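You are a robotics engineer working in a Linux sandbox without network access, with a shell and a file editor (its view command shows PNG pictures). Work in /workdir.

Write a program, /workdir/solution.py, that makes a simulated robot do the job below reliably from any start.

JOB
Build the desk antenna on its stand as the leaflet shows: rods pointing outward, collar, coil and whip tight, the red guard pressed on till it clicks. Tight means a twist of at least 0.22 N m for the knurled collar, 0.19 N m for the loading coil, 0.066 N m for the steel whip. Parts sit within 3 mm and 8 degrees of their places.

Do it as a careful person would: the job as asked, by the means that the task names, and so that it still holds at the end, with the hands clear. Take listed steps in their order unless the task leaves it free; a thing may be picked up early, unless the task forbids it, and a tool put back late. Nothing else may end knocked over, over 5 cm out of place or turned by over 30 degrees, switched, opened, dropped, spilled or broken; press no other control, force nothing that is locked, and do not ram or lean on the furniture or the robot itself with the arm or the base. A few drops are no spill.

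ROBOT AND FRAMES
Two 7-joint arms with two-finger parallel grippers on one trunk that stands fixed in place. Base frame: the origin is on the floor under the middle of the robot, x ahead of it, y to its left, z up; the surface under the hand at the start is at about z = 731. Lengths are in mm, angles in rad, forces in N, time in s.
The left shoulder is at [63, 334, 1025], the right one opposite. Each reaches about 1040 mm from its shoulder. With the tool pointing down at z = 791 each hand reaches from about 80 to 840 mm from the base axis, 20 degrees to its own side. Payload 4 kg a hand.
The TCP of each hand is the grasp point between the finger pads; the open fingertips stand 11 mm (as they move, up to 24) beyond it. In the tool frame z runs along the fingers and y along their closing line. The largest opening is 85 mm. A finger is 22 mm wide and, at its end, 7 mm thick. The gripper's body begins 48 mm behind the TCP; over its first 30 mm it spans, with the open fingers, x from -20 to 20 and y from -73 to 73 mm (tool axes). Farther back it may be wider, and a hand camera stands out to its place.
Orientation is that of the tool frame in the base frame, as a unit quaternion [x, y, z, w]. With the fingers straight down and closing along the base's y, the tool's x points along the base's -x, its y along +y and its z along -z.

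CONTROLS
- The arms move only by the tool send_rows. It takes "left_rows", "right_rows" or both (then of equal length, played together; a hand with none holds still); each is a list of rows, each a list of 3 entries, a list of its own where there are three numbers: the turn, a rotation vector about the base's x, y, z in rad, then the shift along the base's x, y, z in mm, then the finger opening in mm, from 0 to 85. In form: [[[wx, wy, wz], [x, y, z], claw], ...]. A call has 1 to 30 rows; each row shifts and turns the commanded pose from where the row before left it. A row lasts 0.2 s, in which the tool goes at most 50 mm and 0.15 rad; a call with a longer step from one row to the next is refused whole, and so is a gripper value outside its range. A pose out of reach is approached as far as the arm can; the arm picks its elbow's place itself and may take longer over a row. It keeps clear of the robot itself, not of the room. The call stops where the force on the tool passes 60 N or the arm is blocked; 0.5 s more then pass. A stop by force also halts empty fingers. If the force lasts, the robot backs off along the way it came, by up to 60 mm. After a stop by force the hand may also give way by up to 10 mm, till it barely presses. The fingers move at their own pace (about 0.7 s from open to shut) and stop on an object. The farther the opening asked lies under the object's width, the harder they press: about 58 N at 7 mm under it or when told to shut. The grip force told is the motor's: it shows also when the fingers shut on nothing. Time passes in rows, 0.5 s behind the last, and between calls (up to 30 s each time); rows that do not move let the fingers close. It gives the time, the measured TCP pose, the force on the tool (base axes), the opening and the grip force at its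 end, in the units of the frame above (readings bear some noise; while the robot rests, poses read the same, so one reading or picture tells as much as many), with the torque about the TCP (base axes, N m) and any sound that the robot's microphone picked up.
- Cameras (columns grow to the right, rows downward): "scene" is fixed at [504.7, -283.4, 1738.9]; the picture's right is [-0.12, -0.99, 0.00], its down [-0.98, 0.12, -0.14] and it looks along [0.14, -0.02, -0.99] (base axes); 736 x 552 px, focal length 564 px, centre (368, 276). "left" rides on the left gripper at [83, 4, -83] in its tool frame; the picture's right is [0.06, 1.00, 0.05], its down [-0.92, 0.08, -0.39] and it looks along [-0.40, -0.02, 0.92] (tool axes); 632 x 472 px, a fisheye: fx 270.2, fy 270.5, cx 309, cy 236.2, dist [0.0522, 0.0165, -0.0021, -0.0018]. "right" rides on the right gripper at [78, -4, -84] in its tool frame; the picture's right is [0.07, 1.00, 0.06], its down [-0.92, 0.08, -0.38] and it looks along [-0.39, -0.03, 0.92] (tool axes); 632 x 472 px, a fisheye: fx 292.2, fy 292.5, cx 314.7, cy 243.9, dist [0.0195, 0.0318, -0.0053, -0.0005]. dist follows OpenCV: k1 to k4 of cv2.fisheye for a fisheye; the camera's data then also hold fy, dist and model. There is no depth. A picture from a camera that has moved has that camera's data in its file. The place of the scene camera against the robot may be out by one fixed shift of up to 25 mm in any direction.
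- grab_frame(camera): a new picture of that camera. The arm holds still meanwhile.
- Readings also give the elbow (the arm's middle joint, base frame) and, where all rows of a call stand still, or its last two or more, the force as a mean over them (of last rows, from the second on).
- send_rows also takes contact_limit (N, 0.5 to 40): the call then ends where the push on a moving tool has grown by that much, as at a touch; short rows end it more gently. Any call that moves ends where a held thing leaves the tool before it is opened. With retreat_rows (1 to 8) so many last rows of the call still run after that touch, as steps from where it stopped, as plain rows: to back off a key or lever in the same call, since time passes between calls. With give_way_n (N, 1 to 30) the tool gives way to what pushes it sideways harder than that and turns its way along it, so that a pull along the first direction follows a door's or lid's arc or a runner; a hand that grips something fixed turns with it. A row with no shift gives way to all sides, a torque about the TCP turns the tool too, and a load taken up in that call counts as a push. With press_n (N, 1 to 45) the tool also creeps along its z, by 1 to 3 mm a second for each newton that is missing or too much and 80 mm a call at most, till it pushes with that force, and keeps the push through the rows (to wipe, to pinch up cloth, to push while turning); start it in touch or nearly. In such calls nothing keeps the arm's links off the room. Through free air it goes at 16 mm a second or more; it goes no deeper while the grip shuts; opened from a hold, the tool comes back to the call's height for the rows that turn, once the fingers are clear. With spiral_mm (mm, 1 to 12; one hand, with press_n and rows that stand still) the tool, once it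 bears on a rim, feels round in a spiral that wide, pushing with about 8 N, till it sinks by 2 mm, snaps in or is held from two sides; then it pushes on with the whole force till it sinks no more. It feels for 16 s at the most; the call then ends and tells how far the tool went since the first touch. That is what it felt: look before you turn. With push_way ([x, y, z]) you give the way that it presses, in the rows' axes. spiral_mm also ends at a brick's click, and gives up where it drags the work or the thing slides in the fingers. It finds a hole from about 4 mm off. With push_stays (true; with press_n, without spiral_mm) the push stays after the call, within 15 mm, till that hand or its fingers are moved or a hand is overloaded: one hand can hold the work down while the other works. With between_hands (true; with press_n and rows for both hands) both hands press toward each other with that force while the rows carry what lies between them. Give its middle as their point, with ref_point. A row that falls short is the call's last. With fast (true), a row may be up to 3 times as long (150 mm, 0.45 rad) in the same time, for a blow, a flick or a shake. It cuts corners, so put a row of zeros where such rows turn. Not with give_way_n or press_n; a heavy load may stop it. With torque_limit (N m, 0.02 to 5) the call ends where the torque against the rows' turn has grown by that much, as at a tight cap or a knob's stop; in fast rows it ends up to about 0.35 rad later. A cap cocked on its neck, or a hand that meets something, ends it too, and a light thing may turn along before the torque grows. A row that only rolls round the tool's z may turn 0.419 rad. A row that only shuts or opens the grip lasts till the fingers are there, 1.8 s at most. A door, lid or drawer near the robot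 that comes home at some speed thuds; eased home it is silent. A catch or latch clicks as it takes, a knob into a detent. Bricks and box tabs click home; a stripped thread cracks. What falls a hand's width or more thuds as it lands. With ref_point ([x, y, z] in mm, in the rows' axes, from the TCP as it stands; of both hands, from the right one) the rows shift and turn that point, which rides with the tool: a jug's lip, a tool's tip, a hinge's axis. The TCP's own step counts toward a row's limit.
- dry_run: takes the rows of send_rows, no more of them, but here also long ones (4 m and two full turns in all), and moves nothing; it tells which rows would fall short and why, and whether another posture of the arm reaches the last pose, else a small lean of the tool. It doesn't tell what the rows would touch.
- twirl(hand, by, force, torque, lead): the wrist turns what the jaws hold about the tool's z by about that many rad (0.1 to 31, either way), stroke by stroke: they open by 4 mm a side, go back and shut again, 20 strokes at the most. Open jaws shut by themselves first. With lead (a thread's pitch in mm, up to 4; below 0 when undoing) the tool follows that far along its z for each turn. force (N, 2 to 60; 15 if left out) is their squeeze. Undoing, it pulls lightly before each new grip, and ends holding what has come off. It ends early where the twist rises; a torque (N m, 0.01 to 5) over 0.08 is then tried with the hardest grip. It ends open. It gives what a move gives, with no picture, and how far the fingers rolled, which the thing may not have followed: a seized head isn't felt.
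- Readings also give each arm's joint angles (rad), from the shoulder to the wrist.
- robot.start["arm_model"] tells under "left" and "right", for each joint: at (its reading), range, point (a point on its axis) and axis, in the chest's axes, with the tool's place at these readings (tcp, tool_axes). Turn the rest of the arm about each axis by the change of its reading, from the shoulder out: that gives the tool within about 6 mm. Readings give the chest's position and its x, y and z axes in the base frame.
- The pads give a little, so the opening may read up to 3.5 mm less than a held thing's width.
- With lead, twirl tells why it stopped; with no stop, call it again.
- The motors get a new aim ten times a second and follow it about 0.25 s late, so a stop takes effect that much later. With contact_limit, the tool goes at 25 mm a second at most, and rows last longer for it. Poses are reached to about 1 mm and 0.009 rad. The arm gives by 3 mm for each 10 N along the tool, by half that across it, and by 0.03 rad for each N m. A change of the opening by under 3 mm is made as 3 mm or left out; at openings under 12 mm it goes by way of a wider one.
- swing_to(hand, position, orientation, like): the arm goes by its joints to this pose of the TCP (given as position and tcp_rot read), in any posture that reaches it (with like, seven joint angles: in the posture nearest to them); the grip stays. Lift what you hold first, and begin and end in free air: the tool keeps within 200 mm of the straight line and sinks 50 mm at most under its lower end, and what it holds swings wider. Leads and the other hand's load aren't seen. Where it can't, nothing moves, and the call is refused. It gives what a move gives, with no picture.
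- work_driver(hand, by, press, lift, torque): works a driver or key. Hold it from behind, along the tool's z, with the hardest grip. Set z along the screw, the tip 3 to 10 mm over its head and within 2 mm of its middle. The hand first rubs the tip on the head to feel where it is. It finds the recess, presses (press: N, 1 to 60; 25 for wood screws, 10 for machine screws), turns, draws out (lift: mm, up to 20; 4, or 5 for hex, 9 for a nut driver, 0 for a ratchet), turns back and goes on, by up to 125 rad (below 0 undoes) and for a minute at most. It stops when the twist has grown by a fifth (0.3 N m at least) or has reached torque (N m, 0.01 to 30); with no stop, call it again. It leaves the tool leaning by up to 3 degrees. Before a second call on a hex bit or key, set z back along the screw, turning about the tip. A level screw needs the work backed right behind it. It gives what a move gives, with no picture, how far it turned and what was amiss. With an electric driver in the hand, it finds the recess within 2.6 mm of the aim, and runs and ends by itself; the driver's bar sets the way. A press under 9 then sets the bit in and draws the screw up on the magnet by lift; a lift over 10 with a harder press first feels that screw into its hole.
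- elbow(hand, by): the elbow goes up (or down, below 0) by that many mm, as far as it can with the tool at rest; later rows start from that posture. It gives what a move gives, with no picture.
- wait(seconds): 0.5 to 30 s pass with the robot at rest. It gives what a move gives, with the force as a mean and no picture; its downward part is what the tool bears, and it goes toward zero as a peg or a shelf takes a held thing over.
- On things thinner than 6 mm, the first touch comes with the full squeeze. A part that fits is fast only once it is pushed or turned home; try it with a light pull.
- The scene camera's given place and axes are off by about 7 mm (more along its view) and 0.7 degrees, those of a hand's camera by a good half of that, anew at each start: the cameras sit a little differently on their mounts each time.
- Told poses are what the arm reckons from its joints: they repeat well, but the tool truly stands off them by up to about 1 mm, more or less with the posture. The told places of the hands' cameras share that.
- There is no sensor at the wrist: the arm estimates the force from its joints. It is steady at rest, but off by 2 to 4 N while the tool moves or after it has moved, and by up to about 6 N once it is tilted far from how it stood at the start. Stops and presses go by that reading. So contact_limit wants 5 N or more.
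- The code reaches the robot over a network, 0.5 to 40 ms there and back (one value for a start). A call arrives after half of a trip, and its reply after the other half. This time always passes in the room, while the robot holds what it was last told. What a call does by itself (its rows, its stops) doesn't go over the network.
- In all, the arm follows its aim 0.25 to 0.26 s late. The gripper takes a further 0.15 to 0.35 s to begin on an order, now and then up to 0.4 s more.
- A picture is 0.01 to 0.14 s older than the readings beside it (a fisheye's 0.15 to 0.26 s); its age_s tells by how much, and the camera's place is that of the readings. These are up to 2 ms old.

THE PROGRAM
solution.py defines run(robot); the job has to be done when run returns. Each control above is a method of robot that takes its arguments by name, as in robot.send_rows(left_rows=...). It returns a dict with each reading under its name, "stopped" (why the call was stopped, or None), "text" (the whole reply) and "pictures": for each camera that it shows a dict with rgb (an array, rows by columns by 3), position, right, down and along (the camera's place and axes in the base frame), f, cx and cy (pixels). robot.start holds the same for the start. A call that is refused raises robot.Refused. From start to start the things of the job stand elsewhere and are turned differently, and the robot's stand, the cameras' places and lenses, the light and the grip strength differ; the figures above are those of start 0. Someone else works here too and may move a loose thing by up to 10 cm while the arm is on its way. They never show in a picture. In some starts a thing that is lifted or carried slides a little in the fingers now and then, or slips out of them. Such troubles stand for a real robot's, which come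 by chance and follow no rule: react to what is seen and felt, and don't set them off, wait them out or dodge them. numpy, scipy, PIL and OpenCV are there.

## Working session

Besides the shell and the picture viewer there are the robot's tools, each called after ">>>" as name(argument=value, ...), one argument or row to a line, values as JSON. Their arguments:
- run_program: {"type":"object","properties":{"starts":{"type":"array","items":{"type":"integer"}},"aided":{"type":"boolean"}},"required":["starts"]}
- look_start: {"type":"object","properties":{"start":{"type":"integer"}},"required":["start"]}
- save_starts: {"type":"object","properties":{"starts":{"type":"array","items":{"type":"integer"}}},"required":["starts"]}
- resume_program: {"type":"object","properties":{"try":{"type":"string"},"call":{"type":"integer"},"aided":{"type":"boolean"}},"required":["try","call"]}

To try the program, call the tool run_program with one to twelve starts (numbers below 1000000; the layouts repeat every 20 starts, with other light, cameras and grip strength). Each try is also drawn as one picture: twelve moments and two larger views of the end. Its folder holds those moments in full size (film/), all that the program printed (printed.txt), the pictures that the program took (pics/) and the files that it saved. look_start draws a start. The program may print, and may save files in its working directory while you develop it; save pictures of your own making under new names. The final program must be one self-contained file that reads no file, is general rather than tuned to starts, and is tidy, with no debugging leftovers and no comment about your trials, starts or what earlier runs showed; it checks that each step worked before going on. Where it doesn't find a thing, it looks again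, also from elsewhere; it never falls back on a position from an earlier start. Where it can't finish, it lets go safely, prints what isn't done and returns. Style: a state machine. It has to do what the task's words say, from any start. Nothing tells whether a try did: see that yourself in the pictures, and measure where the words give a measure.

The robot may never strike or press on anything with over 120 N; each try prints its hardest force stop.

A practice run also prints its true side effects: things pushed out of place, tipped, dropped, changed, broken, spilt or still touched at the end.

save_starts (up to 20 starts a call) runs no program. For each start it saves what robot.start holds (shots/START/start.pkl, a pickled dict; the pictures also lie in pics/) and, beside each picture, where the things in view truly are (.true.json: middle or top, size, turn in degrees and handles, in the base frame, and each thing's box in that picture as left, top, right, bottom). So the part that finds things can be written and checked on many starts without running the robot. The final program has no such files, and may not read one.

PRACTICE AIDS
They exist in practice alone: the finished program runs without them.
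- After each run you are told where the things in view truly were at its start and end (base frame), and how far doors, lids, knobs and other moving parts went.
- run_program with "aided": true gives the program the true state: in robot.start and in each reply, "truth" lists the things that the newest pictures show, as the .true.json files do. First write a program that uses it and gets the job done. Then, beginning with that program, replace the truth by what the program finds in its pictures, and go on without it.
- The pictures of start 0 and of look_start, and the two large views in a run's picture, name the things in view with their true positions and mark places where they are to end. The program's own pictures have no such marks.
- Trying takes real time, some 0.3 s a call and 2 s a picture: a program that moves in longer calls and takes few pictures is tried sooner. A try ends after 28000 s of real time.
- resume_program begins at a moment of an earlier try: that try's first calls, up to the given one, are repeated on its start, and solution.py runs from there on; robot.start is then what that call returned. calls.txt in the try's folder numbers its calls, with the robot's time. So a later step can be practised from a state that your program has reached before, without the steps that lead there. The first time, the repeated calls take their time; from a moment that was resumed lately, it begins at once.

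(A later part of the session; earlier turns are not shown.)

```bash
cd /workdir && cat src/i_job.py
```

```text
# ---------------------------------------------------------------- the job

@dataclass(frozen=True)
class Step:
    """A step of the leaflet. Heights are those of the part's foot over the table, at the nominal size."""
    kind: Kind
    ledges: tuple           # where it may catch on its way down; the first is the top of what takes it
    seat: float
    travel: float = 0.0     # how far above its seat it may stop before it is screwed or pressed
    pitch: float = 0.0
    turns: float = 0.0
    tight: float = 0.0      # the least twist in N m
    reserve: float = 0.0    # more twist for a part that may ease while the later ones are screwed on


STEPS = [
    Step(SLEEVE, (162, 92, 76), 22),
    Step(HUB, (162, 92), 76),
    *[Step(ROD, (94,), 80)] * 4,
    Step(DISC, (162, 132), 106),
    Step(COLLAR, (162, 132), 120, travel=10.5, pitch=1.5, turns=6.7, tight=0.22, reserve=0.13),
    Step(INSULATOR, (162,), 134),
    Step(COIL, (162,), 152, travel=7.5, pitch=1.0, turns=5.1, tight=0.19),
    Step(WHIP, (203,), 196, travel=5.0, pitch=0.8, turns=3.6, tight=0.066),
    Step(GUARD, (288,), 278, travel=4.0),
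]
SURVEY = [(430, -720, 0), (450, -400, 0), (450, -60, 0), (640, 0, 23), (640, -270, 23), (640, -530, 23), (620, -780, 23)]
SEEN = 0.22                 # the least match of a thing that is really there
SPARE_TURNS = 6             # how much longer than it should a part is screwed at the most
CLEAR = 20                  # how much the fingers open to swing back round a part
DRAGGED = 15 * DEG          # a turn of the held stand that only a tight part can bring about
TRIES = 10                  # how often one step may go wrong
FAILURES = CannotFinish, ValueError, IndexError, cv2.error      # the last ones where a picture gives nothing to work on

State = Enum('State', 'SURVEY CALIBRATE FIND CHOOSE SHIFT_STAND PICK SET_DOWN CARRY INSERT STEADY SCREW TIGHTEN RELEASE '
                      'PRESS CHECK RECOVER SEARCH WITHDRAW DONE')


class Gauge:
    """Measures a twist. The torque reading has a new error after each move, so it takes many readings."""
    SCATTER = 0.11          # of one reading, in N m
    DOUBT = 3.3             # by how many standard errors a twist may be overrated

    def __init__(self):
        self.idle, self.loaded = [], []

    def twist(self, count):
        """The mean twist in the last so many readings, and its standard error."""
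        return np.mean(self.loaded[-count:]) - np.mean(self.idle), self.SCATTER * math.sqrt(1 / count + 1 / len(self.idle))

    def surest(self):
        """The twist and its error over those last readings that give the highest lower bound."""
        return max(map(self.twist, range(1, len(self.loaded) + 1)), key=lambda pair: pair[0] - self.DOUBT * pair[1])

    def proves(self, least):
        twist, error = self.surest()
        return twist - self.DOUBT * error > least


class Builder:
    """The state machine. Each state is the method of its name, which returns the next state."""

    def __init__(self, robot):
        self.bench = Bench()
        self.arm, self.room = Arm(robot, self.bench, 'right'), Room(self.bench)
        self.helper = Helper(Arm(robot, self.bench, 'left'), self.arm, self.room)
        self.views = []
        self.stand, self.loose, self.mounted = None, [], []
        self.slide = np.zeros(3)    # how the stand has yet to be slid
        self.at_first = []          # the parts as they lay at the beginning
        self.part = self.plan = None
        self.hold = None            # the tool in the frame of the part, while it is in the hand
        self.looks_held = None      # the part in the tool's frame as the camera has it
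        self.mounting = False       # whether the part goes to the stand, or to a better place on the table
        self.target = None
        self.arc = (0.0, 0.0)       # the angles between which the hand swings while it screws
        self.above = 0.0            # how far the part still has to be screwed down
        self.turns, self.gauge = 0.0, Gauge()
        self.unsure = []            # lying parts whose ends have not been told apart yet
        self.put_aside = []
        self.doubtful = []          # mounted rods to be checked again before the disc covers them
        self.shunned = []           # holds that failed in this step
        self.troubles, self.failed, self.furthest = 0, None, 0

    @property
    def step(self):
        return STEPS[min(len(self.mounted), len(STEPS) - 1)]

    @property
    def scale(self):
        return self.bench.scale

    def run(self, state=State.SURVEY, last=(State.DONE,)):
        while state not in last:
            try:
                state = getattr(self, state.name.lower())()
            except (Trouble, self.arm.robot.Refused) as trouble:
                self.troubles, self.failed = self.troubles + 1, state
                print(f'{self.step.kind.name}, {state.name.lower()}: {trouble}')
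                if self.troubles > TRIES:
                    raise CannotFinish(str(trouble))
                if self.part and state is not State.WITHDRAW:
                    state = State.RECOVER

    def give_up(self):
        """Puts down what is in the hand and takes the hand away."""
        for state in [State.RECOVER] * bool(self.part) + [State.WITHDRAW] * bool(self.stand):
            self.troubles = TRIES - 3
            with contextlib.suppress(*FAILURES):
                self.run(state, (State.CHOOSE, State.SEARCH, State.DONE))

    # ------------------------------------------------------------ moving and looking

    def obstacles(self, without):
        return self.room.obstacles(without).met_by(self.arm, arm_surface(self.helper.arm))

    def send_helper_aside(self):
        try:
            self.helper.leave()
        except NoWay:
            self.withdraw()
            self.helper.leave()

    def travel(self, goal, opening=SHUT):
        """Takes the hand, with what it holds, to a pose."""
        load = NO_LOAD
        if self.hold:
            points = thinned(self.hold.inverse()(self.part.kind.shape.hull * self.scale), 7)
            load = np.column_stack([points, np.full(len(points), 3.0)])
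        move(self.arm, goal, opening, self.obstacles(self.hold and self.part), load)

    def look_at(self, point, distance, side=EZ):
        """A picture of a point from about that far off on one side of it."""
        camera, ray = np.array([80.0, 0, -84]), unit(np.array([-0.2, 0, 1]))
        leans = [np.zeros(3), *(angle * DEG * level(way * DEG) for angle in (12, 25, 40) for way in range(0, 360, 45))]
        axes = [hand(spin * DEG, lean) for spin in range(0, 360, 30) for lean in leans]
        tools = [Pose(point - R @ (camera + ray * distance * far), R) for far in (1, 1.3, 1.7, 2.4) for R in axes]
        costs = strain(tools) + [25 * angle_between(-tool.R @ ray, side) ** 2 - 4 * -tool.R[2, 2]
                                 + 8 * length(tool(camera) - point) / distance
                                 + 0.5 * length(tool.R - self.arm.tool.R) for tool in tools]
        order = np.argsort(costs)[:400]
        gaps = self.room.obstacles().clearance([tools[i] for i in order], (25, OPEN), airborne=True)
        costs = costs[order] + excess(gaps, 29, 10)
        for i in np.argsort(costs)[:24:8]:
            if np.isfinite(costs[i]):
                with contextlib.suppress(NoWay):
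                    self.travel(tools[order[i]], SHUT if self.hold else OPEN)
                    return self.arm.look()
        raise NoWay('no free place to look from')

    def look_round(self, point, distance, slant, ways):
        """Pictures of a point from some ways round it, in degrees from its far side."""
        for way in ways:
            with contextlib.suppress(NoWay):
                yield self.look_at(point, distance, unit(EZ + slant * level(bearing(point - SHOULDER) + way * DEG)))

    def nominal(self, height):
        return self.bench.table + height * self.scale

    # ------------------------------------------------------------ getting to know the bench

    def survey(self):
        self.helper.leave()
        for back in (0, 60):
            for x, y, lean in SURVEY:
                self.travel(Pose(np.array([x - back, y + back, 1000.0]), hand(0, -lean * DEG * EY)), OPEN)
                self.views.append(self.arm.look())
            found = find_stand(self.views)
            if found:
                self.stand = found
                self.room.things = [found]
                return State.CALIBRATE
        raise CannotFinish('the stand was not found')

    def calibrate(self):
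        """Looks at the stand with the hand spun and leant, which shows how the camera is mounted."""
        outward = bearing(self.stand.pose.p - SHOULDER)
        above = self.stand.pose.p + (162 * self.scale + 50) * EZ - 20 * level(outward)
        for spin, lean, way in ((-110, 0, 0), (-90, 27, 180), (-30, 0, 0), (0, 30, -90), (50, 0, 0), (90, 27, 0), (150, 0, 0)):
            axes = [hand(outward + spin * DEG, share * lean * DEG * level(outward + way * DEG)) for share in (1, 0.6, -1, 0)]
            tools = [within_reach(Pose(above - 120 * R[:, 2] * [1, 1, 0], R), 690) for R in axes]
            with contextlib.suppress(NoWay):
                self.travel(tools[np.isfinite(strain(tools)).argmax()])
                self.views.append(self.arm.look())
        calibrate(self.bench, [self.stand], self.views, (12, 9, 6, 4, 3))
        square_up(self.stand, self.views)
        if match(self.stand, self.views) < SEEN:
            raise CannotFinish('the camera could not be calibrated on the stand')
        return State.FIND

    def vacant(self, points):
        """Which points lie on the bench and not on a known thing."""
        free = within_bench(points[:, 0], points[:, 1])
        for thing in self.room.things:
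            free &= np.linalg.norm((points - middle_of(thing, self.bench))[:, :2], axis=1) > thing.kind.size + 3
        return free

    def find(self):
        wanted = [HUB, SLEEVE, COLLAR, ROD, ROD, ROD, ROD, COIL, GUARD, FULL_HOLDER, DISC, INSULATOR]
        views, self.room.things = self.views, [self.stand]
        for again in (False, True):
            if again and wanted:
                self.room.carve(self.views)
                views = list(self.sweep(np.array([550, -400, self.bench.table]), 650))
            for kind in dict.fromkeys(wanted):
                ups = rests(kind) if again else [EX] if kind in (COIL, GUARD) else [EZ]
                found = detect(kind, views, ups, self.vacant, 3 + wanted.count(kind))
                kit = np.mean([thing.pose.p for thing in self.room.things], 0)
                found = [(score - length(thing.pose.p - kit) ** 2 / 1e6 * (kind is INSULATOR), thing)
                         for score, thing in found if score > SEEN + 0.08 * (kind.colour == 'pale')]
                for _, thing in sorted(found, key=lambda pair: -pair[0])[:wanted.count(kind)]:
                    wanted.remove(kind)
                    self.room.things.append(thing)
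        self.unsure = [thing for thing in self.room.things if thing.kind in (COIL, GUARD)]
        calibrate(self.bench, [thing for thing in self.room.things if thing not in self.unsure], self.views, (4, 3, 2, 1.5))
        square_up(self.stand, self.views)
        for holder in [thing for thing in self.room.things if thing.kind is FULL_HOLDER]:
            holder.kind = HOLDER
            self.room.things.append(Thing(WHIP, holder.pose.shifted(WHIP_IN_HOLDER.p * self.scale)))
        self.loose = [thing for thing in self.room.things if thing.kind in GRIPS]
        self.at_first = [copy.copy(thing) for thing in self.loose]
        self.room.carve(self.views)
        if length((self.stand.pose.p - LEFT_SHOULDER)[:2]) > Helper.REACH:
            self.slide = self.room.best_slide(self.stand, self.loose)
        return State.CHOOSE

    def sweep(self, around, radius):
        """Pictures of the bench within some distance of a point, the nearest first."""
        points = [np.array([x, y, self.bench.table]) for x in (380, 580, 780) for y in range(-900, 200, 200)]
        points = [point for point in points if length(point - around) < radius]
        while points:
            around = points.pop(int(np.argmin([length(point - around) for point in points])))
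            with contextlib.suppress(NoWay):
                yield self.look_at(around, 260)

    def tell_ends(self, thing):
        """A close look shows which end of a lying part is its top."""
        self.part = thing
        view = self.look_at(middle_of(thing, self.bench), 135)
        views = [view.without(self.in_front(thing, view))]
        orient(thing, views, ON_TABLE)
        if match(thing, views) < SEEN:
            raise Trouble(f'the {thing.kind.name} is no longer where it was')
        self.unsure.remove(thing)

    # ------------------------------------------------------------ choosing the next move

    def sockets(self, hub):
        return [hub * Pose((socket + 4 * EZ) * self.scale, turn(bearing(socket) * EZ)) for socket in SOCKETS]

    def seats(self, step):
        """The poses in which a part is in its place."""
        if step.kind is ROD:
            return [pose for pose in self.sockets(self.mounted[1].pose)
                    if all(length(pose.p - rod.pose.p) > 10 for rod in self.mounted[2:])]
        count = step.kind.folds or 24
        return [self.stand.pose * Pose(step.seat * self.scale * EZ, turn(2 * math.pi * i / count * EZ)) for i in range(count)]

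    def seat_like(self, pose):
        return min(self.seats(self.step), key=lambda seat: length(seat.R - pose.R))

    def rise(self, step):
        """How far the hand goes straight up from a mounted part."""
        return self.scale * max(step.ledges[0] - step.seat, step.kind.shape.high[2] - max(GRIPS[step.kind][0].floor, 0)) + 12

    def roofed(self, thing):
        """Whether a part lies where the mounted rods may be over it or over the hand that takes it."""
        return (len(self.mounted) > 1 and length(thing.pose.p - self.stand.pose.p) < 200
                and self.room.surface(thing)[:, 2].max() < self.nominal(78))

    def plan_mounting(self, thing):
        return best_plan(thing, self.roofed(thing), self.seats(self.step), self.rise(self.step), True,
                         self.room.obstacles(thing), self.scale, self.shunned)

    def places(self, thing, up, count=5):
        """Poses of a part in some roomy places, with its side 'up' on top."""
        poses = [resting(thing.kind, up, yaw * DEG, self.bench) for yaw in range(0, 360, 15)]
        return [pose.shifted(spot - pose.R @ thing.kind.shape.middle * [1, 1, 0])
                for spot in self.room.free_spots(thing, self.stand.pose.p + self.slide, count) for pose in poses]

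    def plan_putting(self, thing, targets, obstacles):
        """A plan to put a part down. A rod that is hard to reach may be taken with the hand leaning sideways."""
        for roll in (0, -20, 20)[:3 if thing.kind is ROD else 1] if targets else ():
< truncated lines 285-635 >
...tool, self.held_pose()
            self.arm.follow([tool.turned(turn(by * i / 6 * EZ), part.p) for i in range(1, 7)], press_n=6, push_way=[0, 0, -1])
            if self.held_pose().p[2] < height - 2:
                return

    def swing(self, angle, drop=0.0, **options):
        """Turns the hand about the post, and reads the torque."""
        arm, count = self.arm, math.ceil(abs(angle) / 0.14 + 1e-6)
        arm.follow([arm.tool.turned(turn(angle * t * EZ), self.target.p).shifted(-drop * t * EZ)
                    for t in np.arange(1, count + 1) / count], **options)
        return arm.moment(self.target.p)

    def loosen_grip(self):
        self.arm.grip(self.plan.width + CLEAR)
        self.gauge.idle.append(self.arm.moment(self.target.p))

    def stroke_angle(self):
        middle = sum(self.arc) / 2
        return middle + wrap(bearing((self.held_pose().R @ self.target.R.T)[:, 0]) - middle)

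    def follow_stand(self):
        """Looks where the stand is now. Tells by how much it was turned along with the part."""
        before = self.stand.pose.R
        self.locate_stand(self.arm.look())
        self.target = Pose(self.seat_like(self.target).p, self.target.R)
        return turn_vector(before @ self.stand.pose.R.T)[2]

    def centre_hand(self):
        tool = (self.target * self.hold).turned(turn(self.stroke_angle() * EZ), self.target.p)
        self.arm.settle(tool.shifted(self.above * EZ), 0.6)

    def steady(self):
        """The left hand holds the stand down."""
        self.helper.hold(self.stand)
        self.follow_stand()
        self.arc = self.stroke(self.target * self.hold, self.target.p, 0)
        self.turns, self.gauge = 0.0, Gauge()
        return State.SCREW

    def screw(self):
        """One stroke with a light grip. A thick part, on which the pads do not slip easily, ends its thread in short steps."""
        arm, step, gauge = self.arm, self.step, self.gauge
        begin, end = self.arc
        if self.turns > step.turns + SPARE_TURNS:
            raise Trouble('the part does not get tight')
        if self.turns:
            self.helper.press()
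            gauge.idle.append(self.swing(begin - self.stroke_angle(), rest=2))
            if self.follow_stand() > DRAGGED:
                return State.TIGHTEN
            self.centre_hand()
        arm.squeeze(self.plan.width, 30)
        gauge.loaded, left, resists = [], self.stroke_angle() - end, False
        while left > 0.03 and not resists:
            free = left if step.kind is WHIP else 2 * math.pi * (step.turns - 1.3 - self.turns)
            first, angle = self.stroke_angle(), min(max(free, 0.14), left)
            drop = min(self.above, step.pitch * angle / (2 * math.pi))
            gauge.loaded.append(self.swing(-angle, drop, torque_limit=0.65))
            turned = first - self.stroke_angle()
            resists = turned < angle - 0.15 or len(gauge.idle) > 3 and gauge.proves(0)
            left, self.above = left - angle, self.above - drop * turned / angle
            self.turns += max(turned, 0.1) / (2 * math.pi)
        self.loosen_grip()
        return State.TIGHTEN if resists or self.turns > step.turns else State.SCREW

    def tighten(self):
        """Short strokes with the hardest grip, till the twist is surely enough.

        That is so where the readings prove it, where it drags the stand from under the left hand,
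        or where the pads have slipped for long at a high enough mean reading.
        """
        tight, gauge, angle = self.step.tight, self.gauge, 0.1 if self.helper.holding else 0.03
        gauge.loaded, dragged, done = [], 0.0, False
        self.swing(np.clip(self.stroke_angle(), self.arc[1], max(self.arc[1], self.arc[0] - 7 * angle)) - self.stroke_angle())
        while self.turns < self.step.turns + SPARE_TURNS:
            gauge.idle += [self.swing(angle) for _ in range(7)]
            self.follow_stand()
            self.centre_hand()
            self.arm.grip(SHUT)
            for _ in range(7):
                if not done:
                    gauge.loaded.append(self.swing(-angle))
                    self.turns += angle / (2 * math.pi)
                    dragged += self.follow_stand() if gauge.twist(1)[0] > 0.2 else 0.0
                    done = gauge.proves(tight + self.step.reserve) or self.helper.holding and dragged > DRAGGED
            self.loosen_grip()
            twist, error = gauge.twist(len(gauge.loaded))
            if done or len(gauge.loaded) > 20 and error < 0.3 * tight < twist - 0.5 * tight:
                print('{}: twisted with {:.2f} +- {:.2f} N m'.format(self.step.kind.name, *gauge.surest()))
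                self.swing(-self.stroke_angle())
                self.centre_hand()
                return State.RELEASE
            if twist < 0.5 * tight:
                break
        return State.SCREW

    def release(self):
        if self.hold:
            self.let_go(8 if self.step.kind is ROD else 14, self.rise(self.step))
        self.part.pose = self.target
        self.send_helper_aside()
        return State.CHECK

    @property
    def unclicked(self):
        return self.step.kind is GUARD and not any(sound in self.arm.heard for sound in ('click', 'snap'))

    def press(self):
        """Pushes on the guard with the shut fingertips, harder and harder, till it clicks.

        They bear flat on it, or with their low edge on its middle where the hand has to lean.
        The guard jams if it tilts, so they are kept from drifting aside.
        """
        arm, top = self.arm, self.part.pose(GUARD.shape.high[2] * self.scale * EZ)
        outward = bearing(top - SHOULDER)
        aim = top + 8 * EZ + min(self.troubles, 1.2) * level(outward + 2.4 * self.troubles)
        leans = np.array([0, 2, *range(5, 27, 3)]) * DEG
        axes = [hand(outward, lean * level(outward - 90 * DEG)) for lean in leans]
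        tools = [Pose(aim - R @ [-10.5 * (lean > 3 * DEG), 0, fingertip(SHUT)], R) for R, lean in zip(axes, leans)]
        over = tools[np.argmin(strain(tools) + 100 * leans ** 2 + 5 * (leans > 3 * DEG))]
        self.travel(over.shifted(8 * EZ))
        arm.settle(over, 0.5)
        way, touch = -5 * EZ, over.p

        def aside():
            drift = (arm.tool.p - touch) * [1, 1, 0]
            return arm.give() - unit(drift) * min(2.5 * length(drift), 3)

        try:
            arm.shift(way, 2)
            while self.unclicked and arm.force[2] < 22 and arm.tool.p[2] > over.p[2] - 16:
                touch = arm.tool.p if arm.force[2] < 7 else touch
                way = way + aside() - 2.5 * EZ
                arm.follow([arm.tool.shifted(aside() - 2.5 * EZ)], rest=2)
            for push in (26, 30, 34, 38, 42, *[45] * 6):
                if self.unclicked and arm.force[2] > 15:
                    arm.follow([arm.tool.shifted(aside())], rest=5, press_n=push, push_way=unit(way).tolist())
        finally:
            arm.lift_off()
            arm.rise(25)
            arm.grip(OPEN)
        if self.unclicked:
            raise Trouble('the guard does not click')
        return State.CHECK

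    def in_place(self, view):
        """Whether a picture shows the part on its seat, rather than over it or not at all."""
        part = self.part
        self.locate_stand(view)
        seat = self.seat_like(part.pose)
        yaws, droops = (np.arange(-5, 6), (0, 2, 4)) if part.kind is ROD else (np.arange(-4, 5, 2) * (part.kind is HUB), (0,))

        def best(heights):
            options = [Thing(part.kind, seat * Pose(height * EZ, turn(DEG * np.array([0, droop, yaw]))))
                       for height, droop, yaw in itertools.product(heights, droops, set(yaws))]
            return max(((match(thing, [view], 0.3), thing) for thing in options), key=lambda pair: pair[0])

        score, seen = best(range(-1, 3 + 3 * self.unclicked))
        if score < max(0.6 * SEEN, 0.7 * best(range(4, 16, 2))[0]):
            return False
        part.pose = Pose(seat.p, turn(bearing(fit(seen, [view], SPINNING, FINE, seat.p).pose.R[:, 0]) * EZ))
        return True

    def check(self):
        part, middle = self.part, middle_of(self.part, self.bench)
        at_hand = [self.arm.look()] if length(self.arm.tool.p - middle) < 200 else []
        views = itertools.chain(at_hand, self.look_round(middle, 220, 0.6, (110, -110, 180)))
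        if not any(map(self.in_place, views)):
            raise Trouble('the part does not show in its place')
        if self.unclicked:
            return State.PRESS
        print(f'{part.kind.name}: in place')
        self.loose.remove(part)
        self.mounted.append(part)
        self.part, self.shunned, self.arm.heard = None, [], ''
        if len(self.mounted) > self.furthest:
            self.furthest, self.troubles = len(self.mounted), 0
        return State.CHOOSE

    # ------------------------------------------------------------ when something went wrong

    def recover(self):
        """Tries again with the part if it is still in the hand, or else frees the hand to look for it."""
        arm, part, self.doubtful = self.arm, self.part, self.mounted[2:6]
        with contextlib.suppress(NoWay):
            self.helper.leave()
        if self.failed is State.PRESS:
            return State.CHECK
        if self.failed is State.RELEASE:
            return State.RELEASE
        if self.failed in (State.STEADY, State.SCREW, State.TIGHTEN):
            self.let_go(CLEAR, self.rise(self.step))
            part.pose = self.target.shifted(self.above * EZ)
            return State.CHOOSE
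        if self.hold and arm.width > 2:
            if self.failed is State.CARRY and self.troubles % 2:
                return State.CARRY
            if self.failed in (State.CARRY, State.INSERT, State.SET_DOWN) and self.plan.targets != [part.pose]:
                self.plan = replace(self.plan, targets=[part.pose])
                self.shunned.append(self.plan.hold)
                if self.failed is State.INSERT:
                    self.lift()
                return State.SET_DOWN
            if arm.asked == SHUT:
                self.lower(part.pose.p[2], ())
        if self.hold:
            part.pose, self.hold = self.held_pose(), None
        if self.failed not in (State.CHOOSE, State.SEARCH):
            arm.grip(max(arm.asked, self.plan.opening))
            arm.rise(self.rise(self.step) if part.pose.p[2] > self.nominal(60) else HOVER)
        return State.SEARCH

    def search(self):
        """Looks for the part in hand: round where it was last, then farther and farther off."""
        part, kind = self.part, self.part.kind
        self.send_helper_aside()
        for group in (self.loose, self.unsure, self.room.things):
            if part in group:
                group.remove(part)
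        seated = Thing(kind, self.seats(self.step)[0])
        self.room.suspected = [seated] if kind is self.step.kind else []
        views, tried = [], []
        for view in self.search_views(np.array([*middle_of(part, self.bench)[:2], self.bench.table]), seated):
            views = [view, *views[:3]]
            found = [(score - 0.1, thing) for score, thing in [(match(part, views), copy.copy(part)), *self.on_post(kind, views)]]
            for score, thing in found + detect_anywhere(kind, views, self.room.things)[:4] if views[1:] else ():
                middle = middle_of(thing, self.bench)
                if score > 0.8 * SEEN and all(length(middle - other) > 15 for other in tried) and not self.look_alike(thing):
                    tried.append(middle)
                    if self.examine(thing):
                        part.pose, self.room.suspected = thing.pose, []
                        self.loose.append(part)
                        self.room.things.append(part)
                        return State.CHOOSE
        raise CannotFinish(f'the {kind.name} was not found')

    def search_views(self, place, seated):
        """Pictures round a place, of the part's seat, of the stand's foot under the hub, and of the whole bench."""
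        foot = self.stand.pose.p
        by_stand = length(place - foot) < 100
        yield from self.look_round(middle_of(seated, self.bench), 200, 0.6, (110, -110) * by_stand)
        yield from self.look_round(place, 270 + 150 * by_stand, 0.45, (90, 180, -90))
        yield from self.look_round(foot + 30 * EZ, 260, 0.75, range(0, 360, 60) if self.mounted[1:] else ())
        yield from self.sweep(place, 1200)

    def on_post(self, kind, views):
        """The best match of the part on its way into its place, where it may have fallen or caught."""
        step = self.step
        options = [Thing(kind, seat.shifted(height * EZ)) for seat in self.seats(step)[:4 if kind.folds else 1]
                   for height in np.arange(0, (step.ledges[0] - step.seat) * self.scale + 1, 1.5) if kind is step.kind]
        return sorted(((match(thing, views), thing) for thing in options), key=lambda pair: -pair[0])[:1]

    def look_alike(self, thing):
        """Whether the first pictures show the same there, while the real part lay elsewhere."""
        middle = middle_of(thing, self.bench)
        return (any(part.kind is thing.kind for part in self.at_first)
                and all(length(middle - middle_of(part, self.bench)) > 35 for part in self.at_first)
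                and length((middle - self.stand.pose.p)[:2]) > 85
                and match(thing, nearest_views(self.views, middle, 3)) > 0.6 * SEEN)

    def examine(self, thing):
        """Close pictures from three sides show how a part lies. Tells whether it is really there."""
        middle = middle_of(thing, self.bench)
        others = list(self.room.things)
        self.room.things.append(thing)
        try:
            views = [*self.look_round(middle, 160, 0.6, (110, -110)), *self.look_round(middle, 160, 0, (0,))]
            views = [view.without(self.in_front(thing, view)) for view in views]
        finally:
            self.room.things = others
        if len(views) < 2:
            return False
        score = settle_pose(thing, views)
        for other_score, other in self.on_post(thing.kind, views):
            if length((other.pose.p - thing.pose.p)[:2]) < 8 and other_score > 0.75 * score:
                thing.pose = other.pose
        return score > SEEN * {INSULATOR: 1.75, WHIP: 1.35}.get(thing.kind, 1.2) and not self.look_alike(thing)

    def withdraw(self):
        away = self.stand.pose.p + 300 * level(bearing(SHOULDER - self.stand.pose.p) + 60 * DEG)
        self.travel(within_reach(Pose(np.array([max(away[0], 380), away[1], self.bench.table + 330]),
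                                      hand(bearing(away - SHOULDER)))), OPEN)
        return State.DONE


def run(robot):
    builder = Builder(robot)
    try:
        builder.run()
        print('The antenna is built.')
    except FAILURES as reason:
        builder.give_up()
        print(f'Stopped: {reason}. Not done:', ', '.join(step.kind.name for step in STEPS[len(builder.mounted):]))
```

```bash
cd /workdir && sed -n 283,640p src/i_job.py
```

```text
        """A plan to put a part down. A rod that is hard to reach may be taken with the hand leaning sideways."""
        for roll in (0, -20, 20)[:3 if thing.kind is ROD else 1] if targets else ():
            tipped = Pose(abs(roll) / 10 * thing.pose.R[2]).turned(turn(roll * DEG * EX), 15 * EZ)
            plan = best_plan(thing, self.roofed(thing), targets, HOVER, False, obstacles, self.scale, self.shunned, tipped)
            if plan:
                return replace(plan, cost=plan.cost + 0.2 * abs(roll))
        return None

    def plan_moving(self, thing, also=()):
        """A plan to stand a part upright in a roomy place, or else to lay it there so that the next move gets it further."""
        obstacles, sides = self.room.obstacles(thing, also=also), [EZ, EX, max(rests(thing.kind), key=thing.pose.R[2].dot)]
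        for moves, up in enumerate(sides):
            plan = self.plan_putting(thing, self.places(thing, up), obstacles)
            if plan and moves and thing.kind is self.step.kind:
                lying, further = self.places(thing, up, 2)[::2], self.places(thing, sides[moves - 1])
                sequels = [self.plan_putting(Thing(thing.kind, pose), further, obstacles) for pose in lying]
                least = min([np.inf, *(sequel.cost for sequel in sequels if sequel)])
                handy = [pose for pose, sequel in zip(lying, sequels) if sequel and sequel.cost < least + 6]
                plan = self.plan_putting(thing, handy, obstacles) or plan
            if plan or up @ thing.pose.R[2] > 0.9:
                return plan and replace(plan, cost=plan.cost + 3 * moves)
        return None

    def on_foot(self, thing):
        return (length((middle_of(thing, self.bench) - self.stand.pose.p)[:2]) < 60 * self.scale
                and self.room.surface(thing)[:, 2].min() > self.nominal(8))

    def in_the_way(self):
        """The loose parts that the stand would run into on its slide."""
        track = cKDTree((self.stand.pose.p + np.linspace(0.2 * self.slide, self.slide, 20))[:, :2])
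        return [thing for thing in self.loose if self.slide.any() and not self.on_foot(thing)
                and track.query(self.room.surface(thing)[:, :2])[0].min() < 60 * self.scale + 4]

    def hemmed_in(self):
        """The loose parts that would be hard to get at once the hub and its rods are on."""
        hub = self.seats(STEPS[1])[0]
        antenna = [Thing(HUB, hub), *(Thing(ROD, pose) for pose in self.sockets(hub))]
        for thing in self.loose:
            near = length(middle_of(thing, self.bench) - self.stand.pose.p) < 230
            if near and thing not in self.put_aside and thing.kind not in (SLEEVE, HUB):
                now, then = self.plan_moving(thing), self.plan_moving(thing, antenna)
                if now and (not then or then.cost > now.cost + 3):
                    yield thing

    def candidates(self, wanted):
        """Groups of parts of which one should be taken next, the most pressing first."""
        yield from ([thing] for thing in itertools.chain(self.in_the_way(), () if self.mounted else self.hemmed_in()))
        yield wanted
        for thing in sorted(self.loose, key=lambda thing: length(thing.pose.p - wanted[0].pose.p)):
            if thing not in wanted + self.put_aside and length(thing.pose.p - wanted[0].pose.p) < 150:
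                yield [thing]

    def choose(self):
        self.send_helper_aside()
        if len(self.mounted) == len(STEPS):
            return State.WITHDRAW
        while self.unsure:
            self.tell_ends(self.unsure[0])
        if self.slide.any() and not self.in_the_way():
            return State.SHIFT_STAND
        kind = self.step.kind
        if kind is DISC and self.doubtful:
            self.part = self.doubtful.pop()
            self.mounted.remove(self.part)
            self.loose.append(self.part)
            return State.CHECK
        wanted = [thing for thing in self.loose if thing.kind is kind]
        if not wanted:
            self.part = Thing(kind, Pose(np.array([550, -400, self.bench.table])))
            return State.SEARCH
        for group in self.candidates(wanted):
            options = []
            for thing in group:
                plan = self.plan_mounting(thing) if thing.kind is kind else None
                options += [(plan.cost, True, thing, plan)] if plan else []
            for thing in group if min([np.inf, *(option[0] for option in options)]) > 10 else ():
                plan = self.plan_moving(thing)
                options += [(plan.cost + 9 + 20 * self.put_aside.count(thing), False, thing, plan)] if plan else []
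            if options:
                _, self.mounting, self.part, self.plan = min(options, key=lambda option: option[0])
                return State.PICK
        if length(wanted[0].pose.p - self.stand.pose.p) < 200:
            movable = [thing for thing in self.mounted + self.loose if thing is not wanted[0] or self.on_foot(thing)]
            self.slide = self.room.best_slide(self.stand, movable)
        self.part = None if self.slide.any() else wanted[0]
        raise Trouble(f'no way to take hold of the {kind.name}')

    # ------------------------------------------------------------ taking and putting

    def held_pose(self):
        return self.arm.tool * self.hold.inverse()

    def in_front(self, thing, view):
        """The known things that are nearer to the camera than this one."""
        def distance(other):
            return length(middle_of(other, self.bench) - view.camera.p)
        return [other for other in self.room.things if other.kind not in (STAND, HOLDER) and distance(other) < distance(thing)]

    def shift_stand(self):
        """Slides the stand by its post, or by the collar once that is on. The pads push it, so that it does not tip."""
        arm, antenna, slide = self.arm, [self.stand, *self.mounted], self.slide
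        self.part, self.slide = None, np.zeros(3)
        kinds, foot = [thing.kind for thing in antenna], self.stand.pose.p
        floor, width = self.nominal(122 if DISC in kinds else 108), (29.5 if COLLAR in kinds else 9.5) * self.scale
        rise = self.nominal(232 if WHIP in kinds else 203 if COIL in kinds else 162) - floor + 15
        options = np.array(list(itertools.product((-90, 90), (0, -20, 20), (0, -20, 20, -36, 36, -44, 44)))) * DEG
        axes = [hand(bearing(slide) + side + off, lean * level(bearing(slide) + off)) for side, off, lean in options]
        tools = [deepest_hold(np.array([*foot[:2], floor + 11]), width, R, [(EZ, floor)])[0] for R in axes]
        costs = (column_costs(tools, rise, width + 20, self.room.obstacles()) + strain([tool.shifted(slide) for tool in tools])
                 + abs(options) @ [0, 15, 3])
        if length(slide) < 10 or not np.isfinite(costs.min()):
            return State.CHOOSE
        self.travel(tools[costs.argmin()].shifted(rise * EZ), width + 20)
        if self.locate_stand(arm.look()):
            try:
                arm.follow(straight(arm.tool, tools[costs.argmin()].shifted(self.stand.pose.p - foot), 5), contact_limit=8)
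                arm.take(width)
                taken = arm.tool.p
                arm.shift(slide, 5, contact_limit=20)
                for thing in [*antenna, *filter(self.on_foot, self.loose)]:
                    thing.pose = thing.pose.shifted((arm.tool.p - taken) * [1, 1, 0])
            finally:
                arm.grip(width + 20)
                arm.rise(rise)
        if not self.locate_stand(arm.look()):
            self.seek_stand()
        return State.CHOOSE

    def pick(self):
        arm, part, plan = self.arm, self.part, self.plan
        self.shunned.append(plan.hold)
        self.travel((part.pose * plan.tipped * plan.hold).shifted(HOVER * plan.away), plan.opening)
        view = arm.look()
        view = view.without(self.in_front(part, view))
        if view.agreement(part, share=0.35) is not None:
            seen = fit(Thing(part.kind, part.pose), [view], ON_TABLE, (5, 3, 2, 1.5))
            if match(seen, [view], 0.2) < 0.7 * SEEN or length(seen.pose.p - part.pose.p) > 4:
                self.shunned.pop()
                raise Trouble(f'the {part.kind.name} is no longer where it was')
            part.pose = seen.pose
        grasp = part.pose * plan.tipped * plan.hold
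        arm.settle(grasp.shifted(HOVER * plan.away), 1.0)
        for _ in range(2):
            if not arm.follow(straight(arm.tool, grasp, 5), contact_limit=8):
                break
        if length(grasp.p - arm.tool.p) > 3:
            raise Trouble('the hand met something on its way down')
        arm.settle(grasp, 0.5)
        arm.take(plan.width)
        self.hold = centred((part.pose * plan.tipped).inverse() * arm.tool, plan.hold)
        self.note_hold(arm.look())
        self.shunned.pop()
        if self.mounting and self.over_seat():
            return State.INSERT
        self.lift()
        if part.kind is WHIP and self.holder_hangs():
            raise Trouble('the holder hangs on the whip')
        return State.CARRY if self.mounting else State.SET_DOWN

    def holder_hangs(self):
        """Whether the whip has lifted its holder along. It may only look so from right over the holder's place."""
        lifted = self.arm.tool
        beside = max((lifted.shifted(side * lifted.R[:, 1]) for side in (-40, 40)),
                     key=lambda tool: length(tool.p - self.stand.pose.p))
        for following in (within_reach(beside), lifted):
            view, whip = self.arm.look(), Thing(WHIP, self.held_pose())
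            holders = [Thing(HOLDER, whip.pose * Pose(-WHIP_IN_HOLDER.p * self.scale - sag * EZ)) for sag in (0, 2, 4, 6)]
            if max(match(holder, [view.without([whip])], 0.1) for holder in holders) < (0.6 + 0.2 * self.troubles) * SEEN:
                return False
            self.travel(following)
        self.arm.settle(lifted, 0.6)
        return True

    def over_seat(self):
        """Whether the part has come to lie right on its way into its place."""
        part = self.part.pose
        self.target = self.seat_like(part)
        return length((self.target.p - part.p)[:2]) < 3 and length(self.target.R - part.R) < 0.2

    def lift(self):
        """Lifts the part: only a little where rods may be over it, and gently off the post or the hub."""
        part = self.held_pose()
        if length((part.p - self.stand.pose.p)[:2]) > (35 if part.p[2] > self.nominal(60) else 10):
            self.arm.shift(HOVER / (1 + self.roofed(self.part)) * self.plan.away, 12)
            return
        goal = self.arm.tool.shifted(max(self.nominal(self.step.ledges[0]) + 12 - part.p[2], 5) * EZ)
        if all(self.arm.follow(straight(self.arm.tool, goal, 5), contact_limit=9) for _ in range(2)):
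            raise Trouble('the part does not come off the stand')

    def note_hold(self, view):
        """Notes how the part looks in the hand right after it was taken."""
        across = unit(np.cross(view.tool.R[:, 1], view.tool(20 * EZ) - view.camera.p))
        seen = fit(Thing(self.part.kind, self.held_pose()), [view], np.array([[*across, 0, 0, 0]]), FINE)
        self.looks_held = view.tool.inverse() * seen.pose

    def update_hold(self, view):
        """Follows a part that has plainly slid down or tilted between the pads."""
        tool, kind = view.tool, self.part.kind
        if kind in (ROD, WHIP):         # these show too few edges
            return
        closing, pads, was = tool.R[:, 1], tool((fingertip(view.opening) - 8) * EZ), tool * self.looks_held
        down = unit(np.cross(closing, np.cross(closing, EZ)))
        freedoms = np.array([[*down, 0, 0, 0], [0, 0, 0, *closing]])

        def merit(thing):
            return match(thing, [view], 0.1)

        options = [Thing(kind, was.shifted(slide * down).turned(turn(tilt * DEG * closing), pads))
                   for slide in range(0, 13, 2) for tilt in range(-8, 9, 4)]
        best = max((fit(one, [view], freedoms, FINE, pads) for one in sorted(options, key=merit)[-4:]), key=merit)
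        change = best.pose * was.inverse()
        if (change(pads) - pads) @ down > 2.2 and merit(best) > 1.25 * merit(Thing(kind, was)) + 0.05:
            self.hold = (change * self.held_pose()).inverse() * tool
            self.looks_held = tool.inverse() * best.pose

    def lower(self, goal, ledges):
        """Goes straight down till the part touches something, slowly where a touch is to be expected."""
        path, drop = [self.arm.tool], self.arm.tool.p[2] - self.held_pose().p[2]
        while path[-1].p[2] - drop > goal - 2.5:
            foot = path[-1].p[2] - drop
            path.append(path[-1].shifted(-EZ * (1.2 if any(-6 < foot - z < 7 for z in (*ledges, goal)) else 5)))
        if len(path) > 1:
            self.arm.follow(path[1:], contact_limit=7)
        return self.held_pose().p[2] - goal

    def let_go(self, spare, rise):
        self.part.pose, self.hold = self.held_pose(), None
        self.arm.grip(max(self.arm.asked, self.plan.width + spare))
        self.arm.rise(rise)

    def best_place(self, targets, rise):
        options = placings(self.hold, targets, rise, self.plan.width + 8, self.room.obstacles(self.part))
        options = options or placings(self.plan.hold, targets, rise, self.plan.width + 8, self.room.obstacles(self.part))
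        if not options:
            raise Trouble('no room to put the part')
        return options[0][1]

    def set_down(self):
        target = self.best_place(self.plan.targets, HOVER)
        self.travel((target * self.hold).shifted(30 * EZ))
        self.update_hold(self.arm.look())
        self.arm.settle((target * self.hold).shifted(22 * EZ), 0.6)
        if self.lower(target.p[2], [target.p[2] + 5]) > 2:
            self.lower(target.p[2], ())
        self.let_go(16, HOVER)
        self.part.pose = target.shifted((self.part.pose.p - target.p) * [1, 1, 0])
        self.put_aside.append(self.part)
        self.doubtful = self.mounted[2:6]
        if self.put_aside.count(self.part) > TRIES:
            raise CannotFinish(f'no good hold on the {self.part.kind.name}')
        return State.CHOOSE

    # ------------------------------------------------------------ mounting

    def locate_stand(self, view):
        """Brings the stand and what is on it to where a picture shows them. Tells whether it does."""
        things = [self.stand, *self.mounted]
        held = [Thing(self.part.kind, self.held_pose() if self.hold else self.part.pose)] if self.part else []
        sights = [[view.without(things[i + 1:] + held)] for i in range(len(things))]
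        before = [thing.pose for thing in things]
        rods = [(thing, views) for thing, views in zip(things, sights) if thing.kind is ROD]
        if self.helper.way_back:
            spin = max((turn(yaw * DEG * EZ) for yaw in np.arange(-42, 7, 1.5)), key=lambda spin: 0.5 * np.trace(spin) + sum(
                match(Thing(ROD, rod.pose.turned(spin, before[0].p)), views, 0.2) for rod, views in rods))
            for thing in things:
                thing.pose = thing.pose.turned(spin, before[0].p)
        fit_together(things, sights, ON_TABLE[:2 + (len(things) > 2)], (5, 3, 2, 1.5), self.stand.pose.p)
        seen = max(match(thing, views, 0.05) for thing, views in zip(things, sights))
        if seen < 0.6 * SEEN or length(self.stand.pose.p - before[0].p) > 8:
            for thing, pose in zip(things, before):
                thing.pose = pose
            return False
        return True

    def seek_stand(self):
        """Looks for the stand from farther off, when it is not where it was."""
        things, was = [self.stand, *self.mounted], self.stand.pose.p
        self.arm.rise(60)
        held = [Thing(self.part.kind, self.hold.inverse())] if self.hold else []
        views = [view.without([Thing(thing.kind, view.tool * thing.pose) for thing in held])
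                 for view in self.look_round(was, 430, 0.3, (110, -110))] or [self.arm.look()]
        for score, found in detect(STAND, views, [EZ], lambda points: np.linalg.norm(points - was, axis=1) < 160)[:1]:
            if score > 0.7 * SEEN:
                options = [[Thing(thing.kind, thing.pose.turned(turn(yaw * DEG * EZ), was).shifted(found.pose.p - was))
                            for thing in things] for yaw in range(0, 360, 3)]
                best = max(options, key=lambda option: sum(match(thing, views) for thing in option[2:7] or option[:1]))
                for thing, seen in zip(things, best):
                    thing.pose = seen.pose
                return
        raise Trouble('the stand is no longer where it was')

    def stroke(self, tool, axis, rise):
        """From which angle to which the hand can swing easily about the post."""
        angles = np.arange(-18, 19) * 10 * DEG
        tools = [tool.turned(turn(angle * EZ), axis) for angle in angles]
        costs = column_costs(tools, rise, self.plan.width + CLEAR, self.obstacles(self.part))
        costs += [100 * (abs(spin_of(other) - spin_of(tool) - angle) > 1) for other, angle in zip(tools, angles)]
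        first = last = 18
        while last - first < 23:
            below, above = (costs[i] if 0 <= i < len(costs) else np.inf for i in (first - 1, last + 1))
            if min(below, above) > min(costs[18], 5) + 3 and last - first >= 4:
                break
            first, last = (first - 1, last) if below < above else (first, last + 1)
        return angles[last], angles[first]

    def carry(self):
        arm, step = self.arm, self.step
        target = self.best_place(self.seats(step), self.rise(step))
        back = self.stroke(target * self.hold, target.p, self.rise(step))[0] if step.pitch else 0.0

        def hover():
            return (target.turned(turn(back * EZ), target.p) * self.hold).shifted(((step.ledges[0] - step.seat) * self.scale + 10) * EZ)

        for again in (False, True):
            self.travel(hover())
            view = arm.look()
            self.update_hold(view)
            if self.locate_stand(view) or again:
                break
            self.seek_stand()
            target = self.best_place(self.seats(step), self.rise(step))
        self.target = target = self.seat_like(target)
        arm.settle(hover())
        return State.INSERT

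    def insert(self):
        """Lowers the part, and feels for the way where it catches. It may have slid some way down in the fingers."""
        arm, step = self.arm, self.step
        ledges = [self.nominal(height) for height in (*step.ledges, step.seat + 4)]
        last, stuck = np.inf, 0
        while stuck < 4:
            above = self.lower(self.target.p[2], ledges)
            caught = above > last - 1.5
            if caught:
                self.update_hold(arm.look())
                above = self.held_pose().p[2] - self.target.p[2]
            if above < max(step.travel * self.scale + 0.8, 2.0) + 7.0 * (caught and (stuck or not step.travel) > 0):
                self.above = np.clip(above, 0, step.turns * step.pitch + 1)
                return State.STEADY if step.pitch else State.RELEASE
            if caught:
                stuck += 1
                if step.kind is HUB and stuck % 2:
                    self.wiggle(4 * stuck * DEG)
                else:
                    arm.stay(3, press_n=9, spiral_mm=2 + stuck, push_way=[0, 0, -1])
            last = above
        raise Trouble('the part does not go down into its place')

    def wiggle(self, angle):
        """Turns the part to and fro under a light push till it sinks."""
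        height = self.held_pose().p[2]
        for by in (angle, -angle, -angle, angle):
            tool, part = self.arm.tool, self.held_pose()
            self.arm.follow([tool.turned(turn(by * i / 6 * EZ), part.p) for i in range(1, 7)], press_n=6, push_way=[0, 0, -1])
            if self.held_pose().p[2] < height - 2:
                return

    def swing(self, angle, drop=0.0, **options):
```

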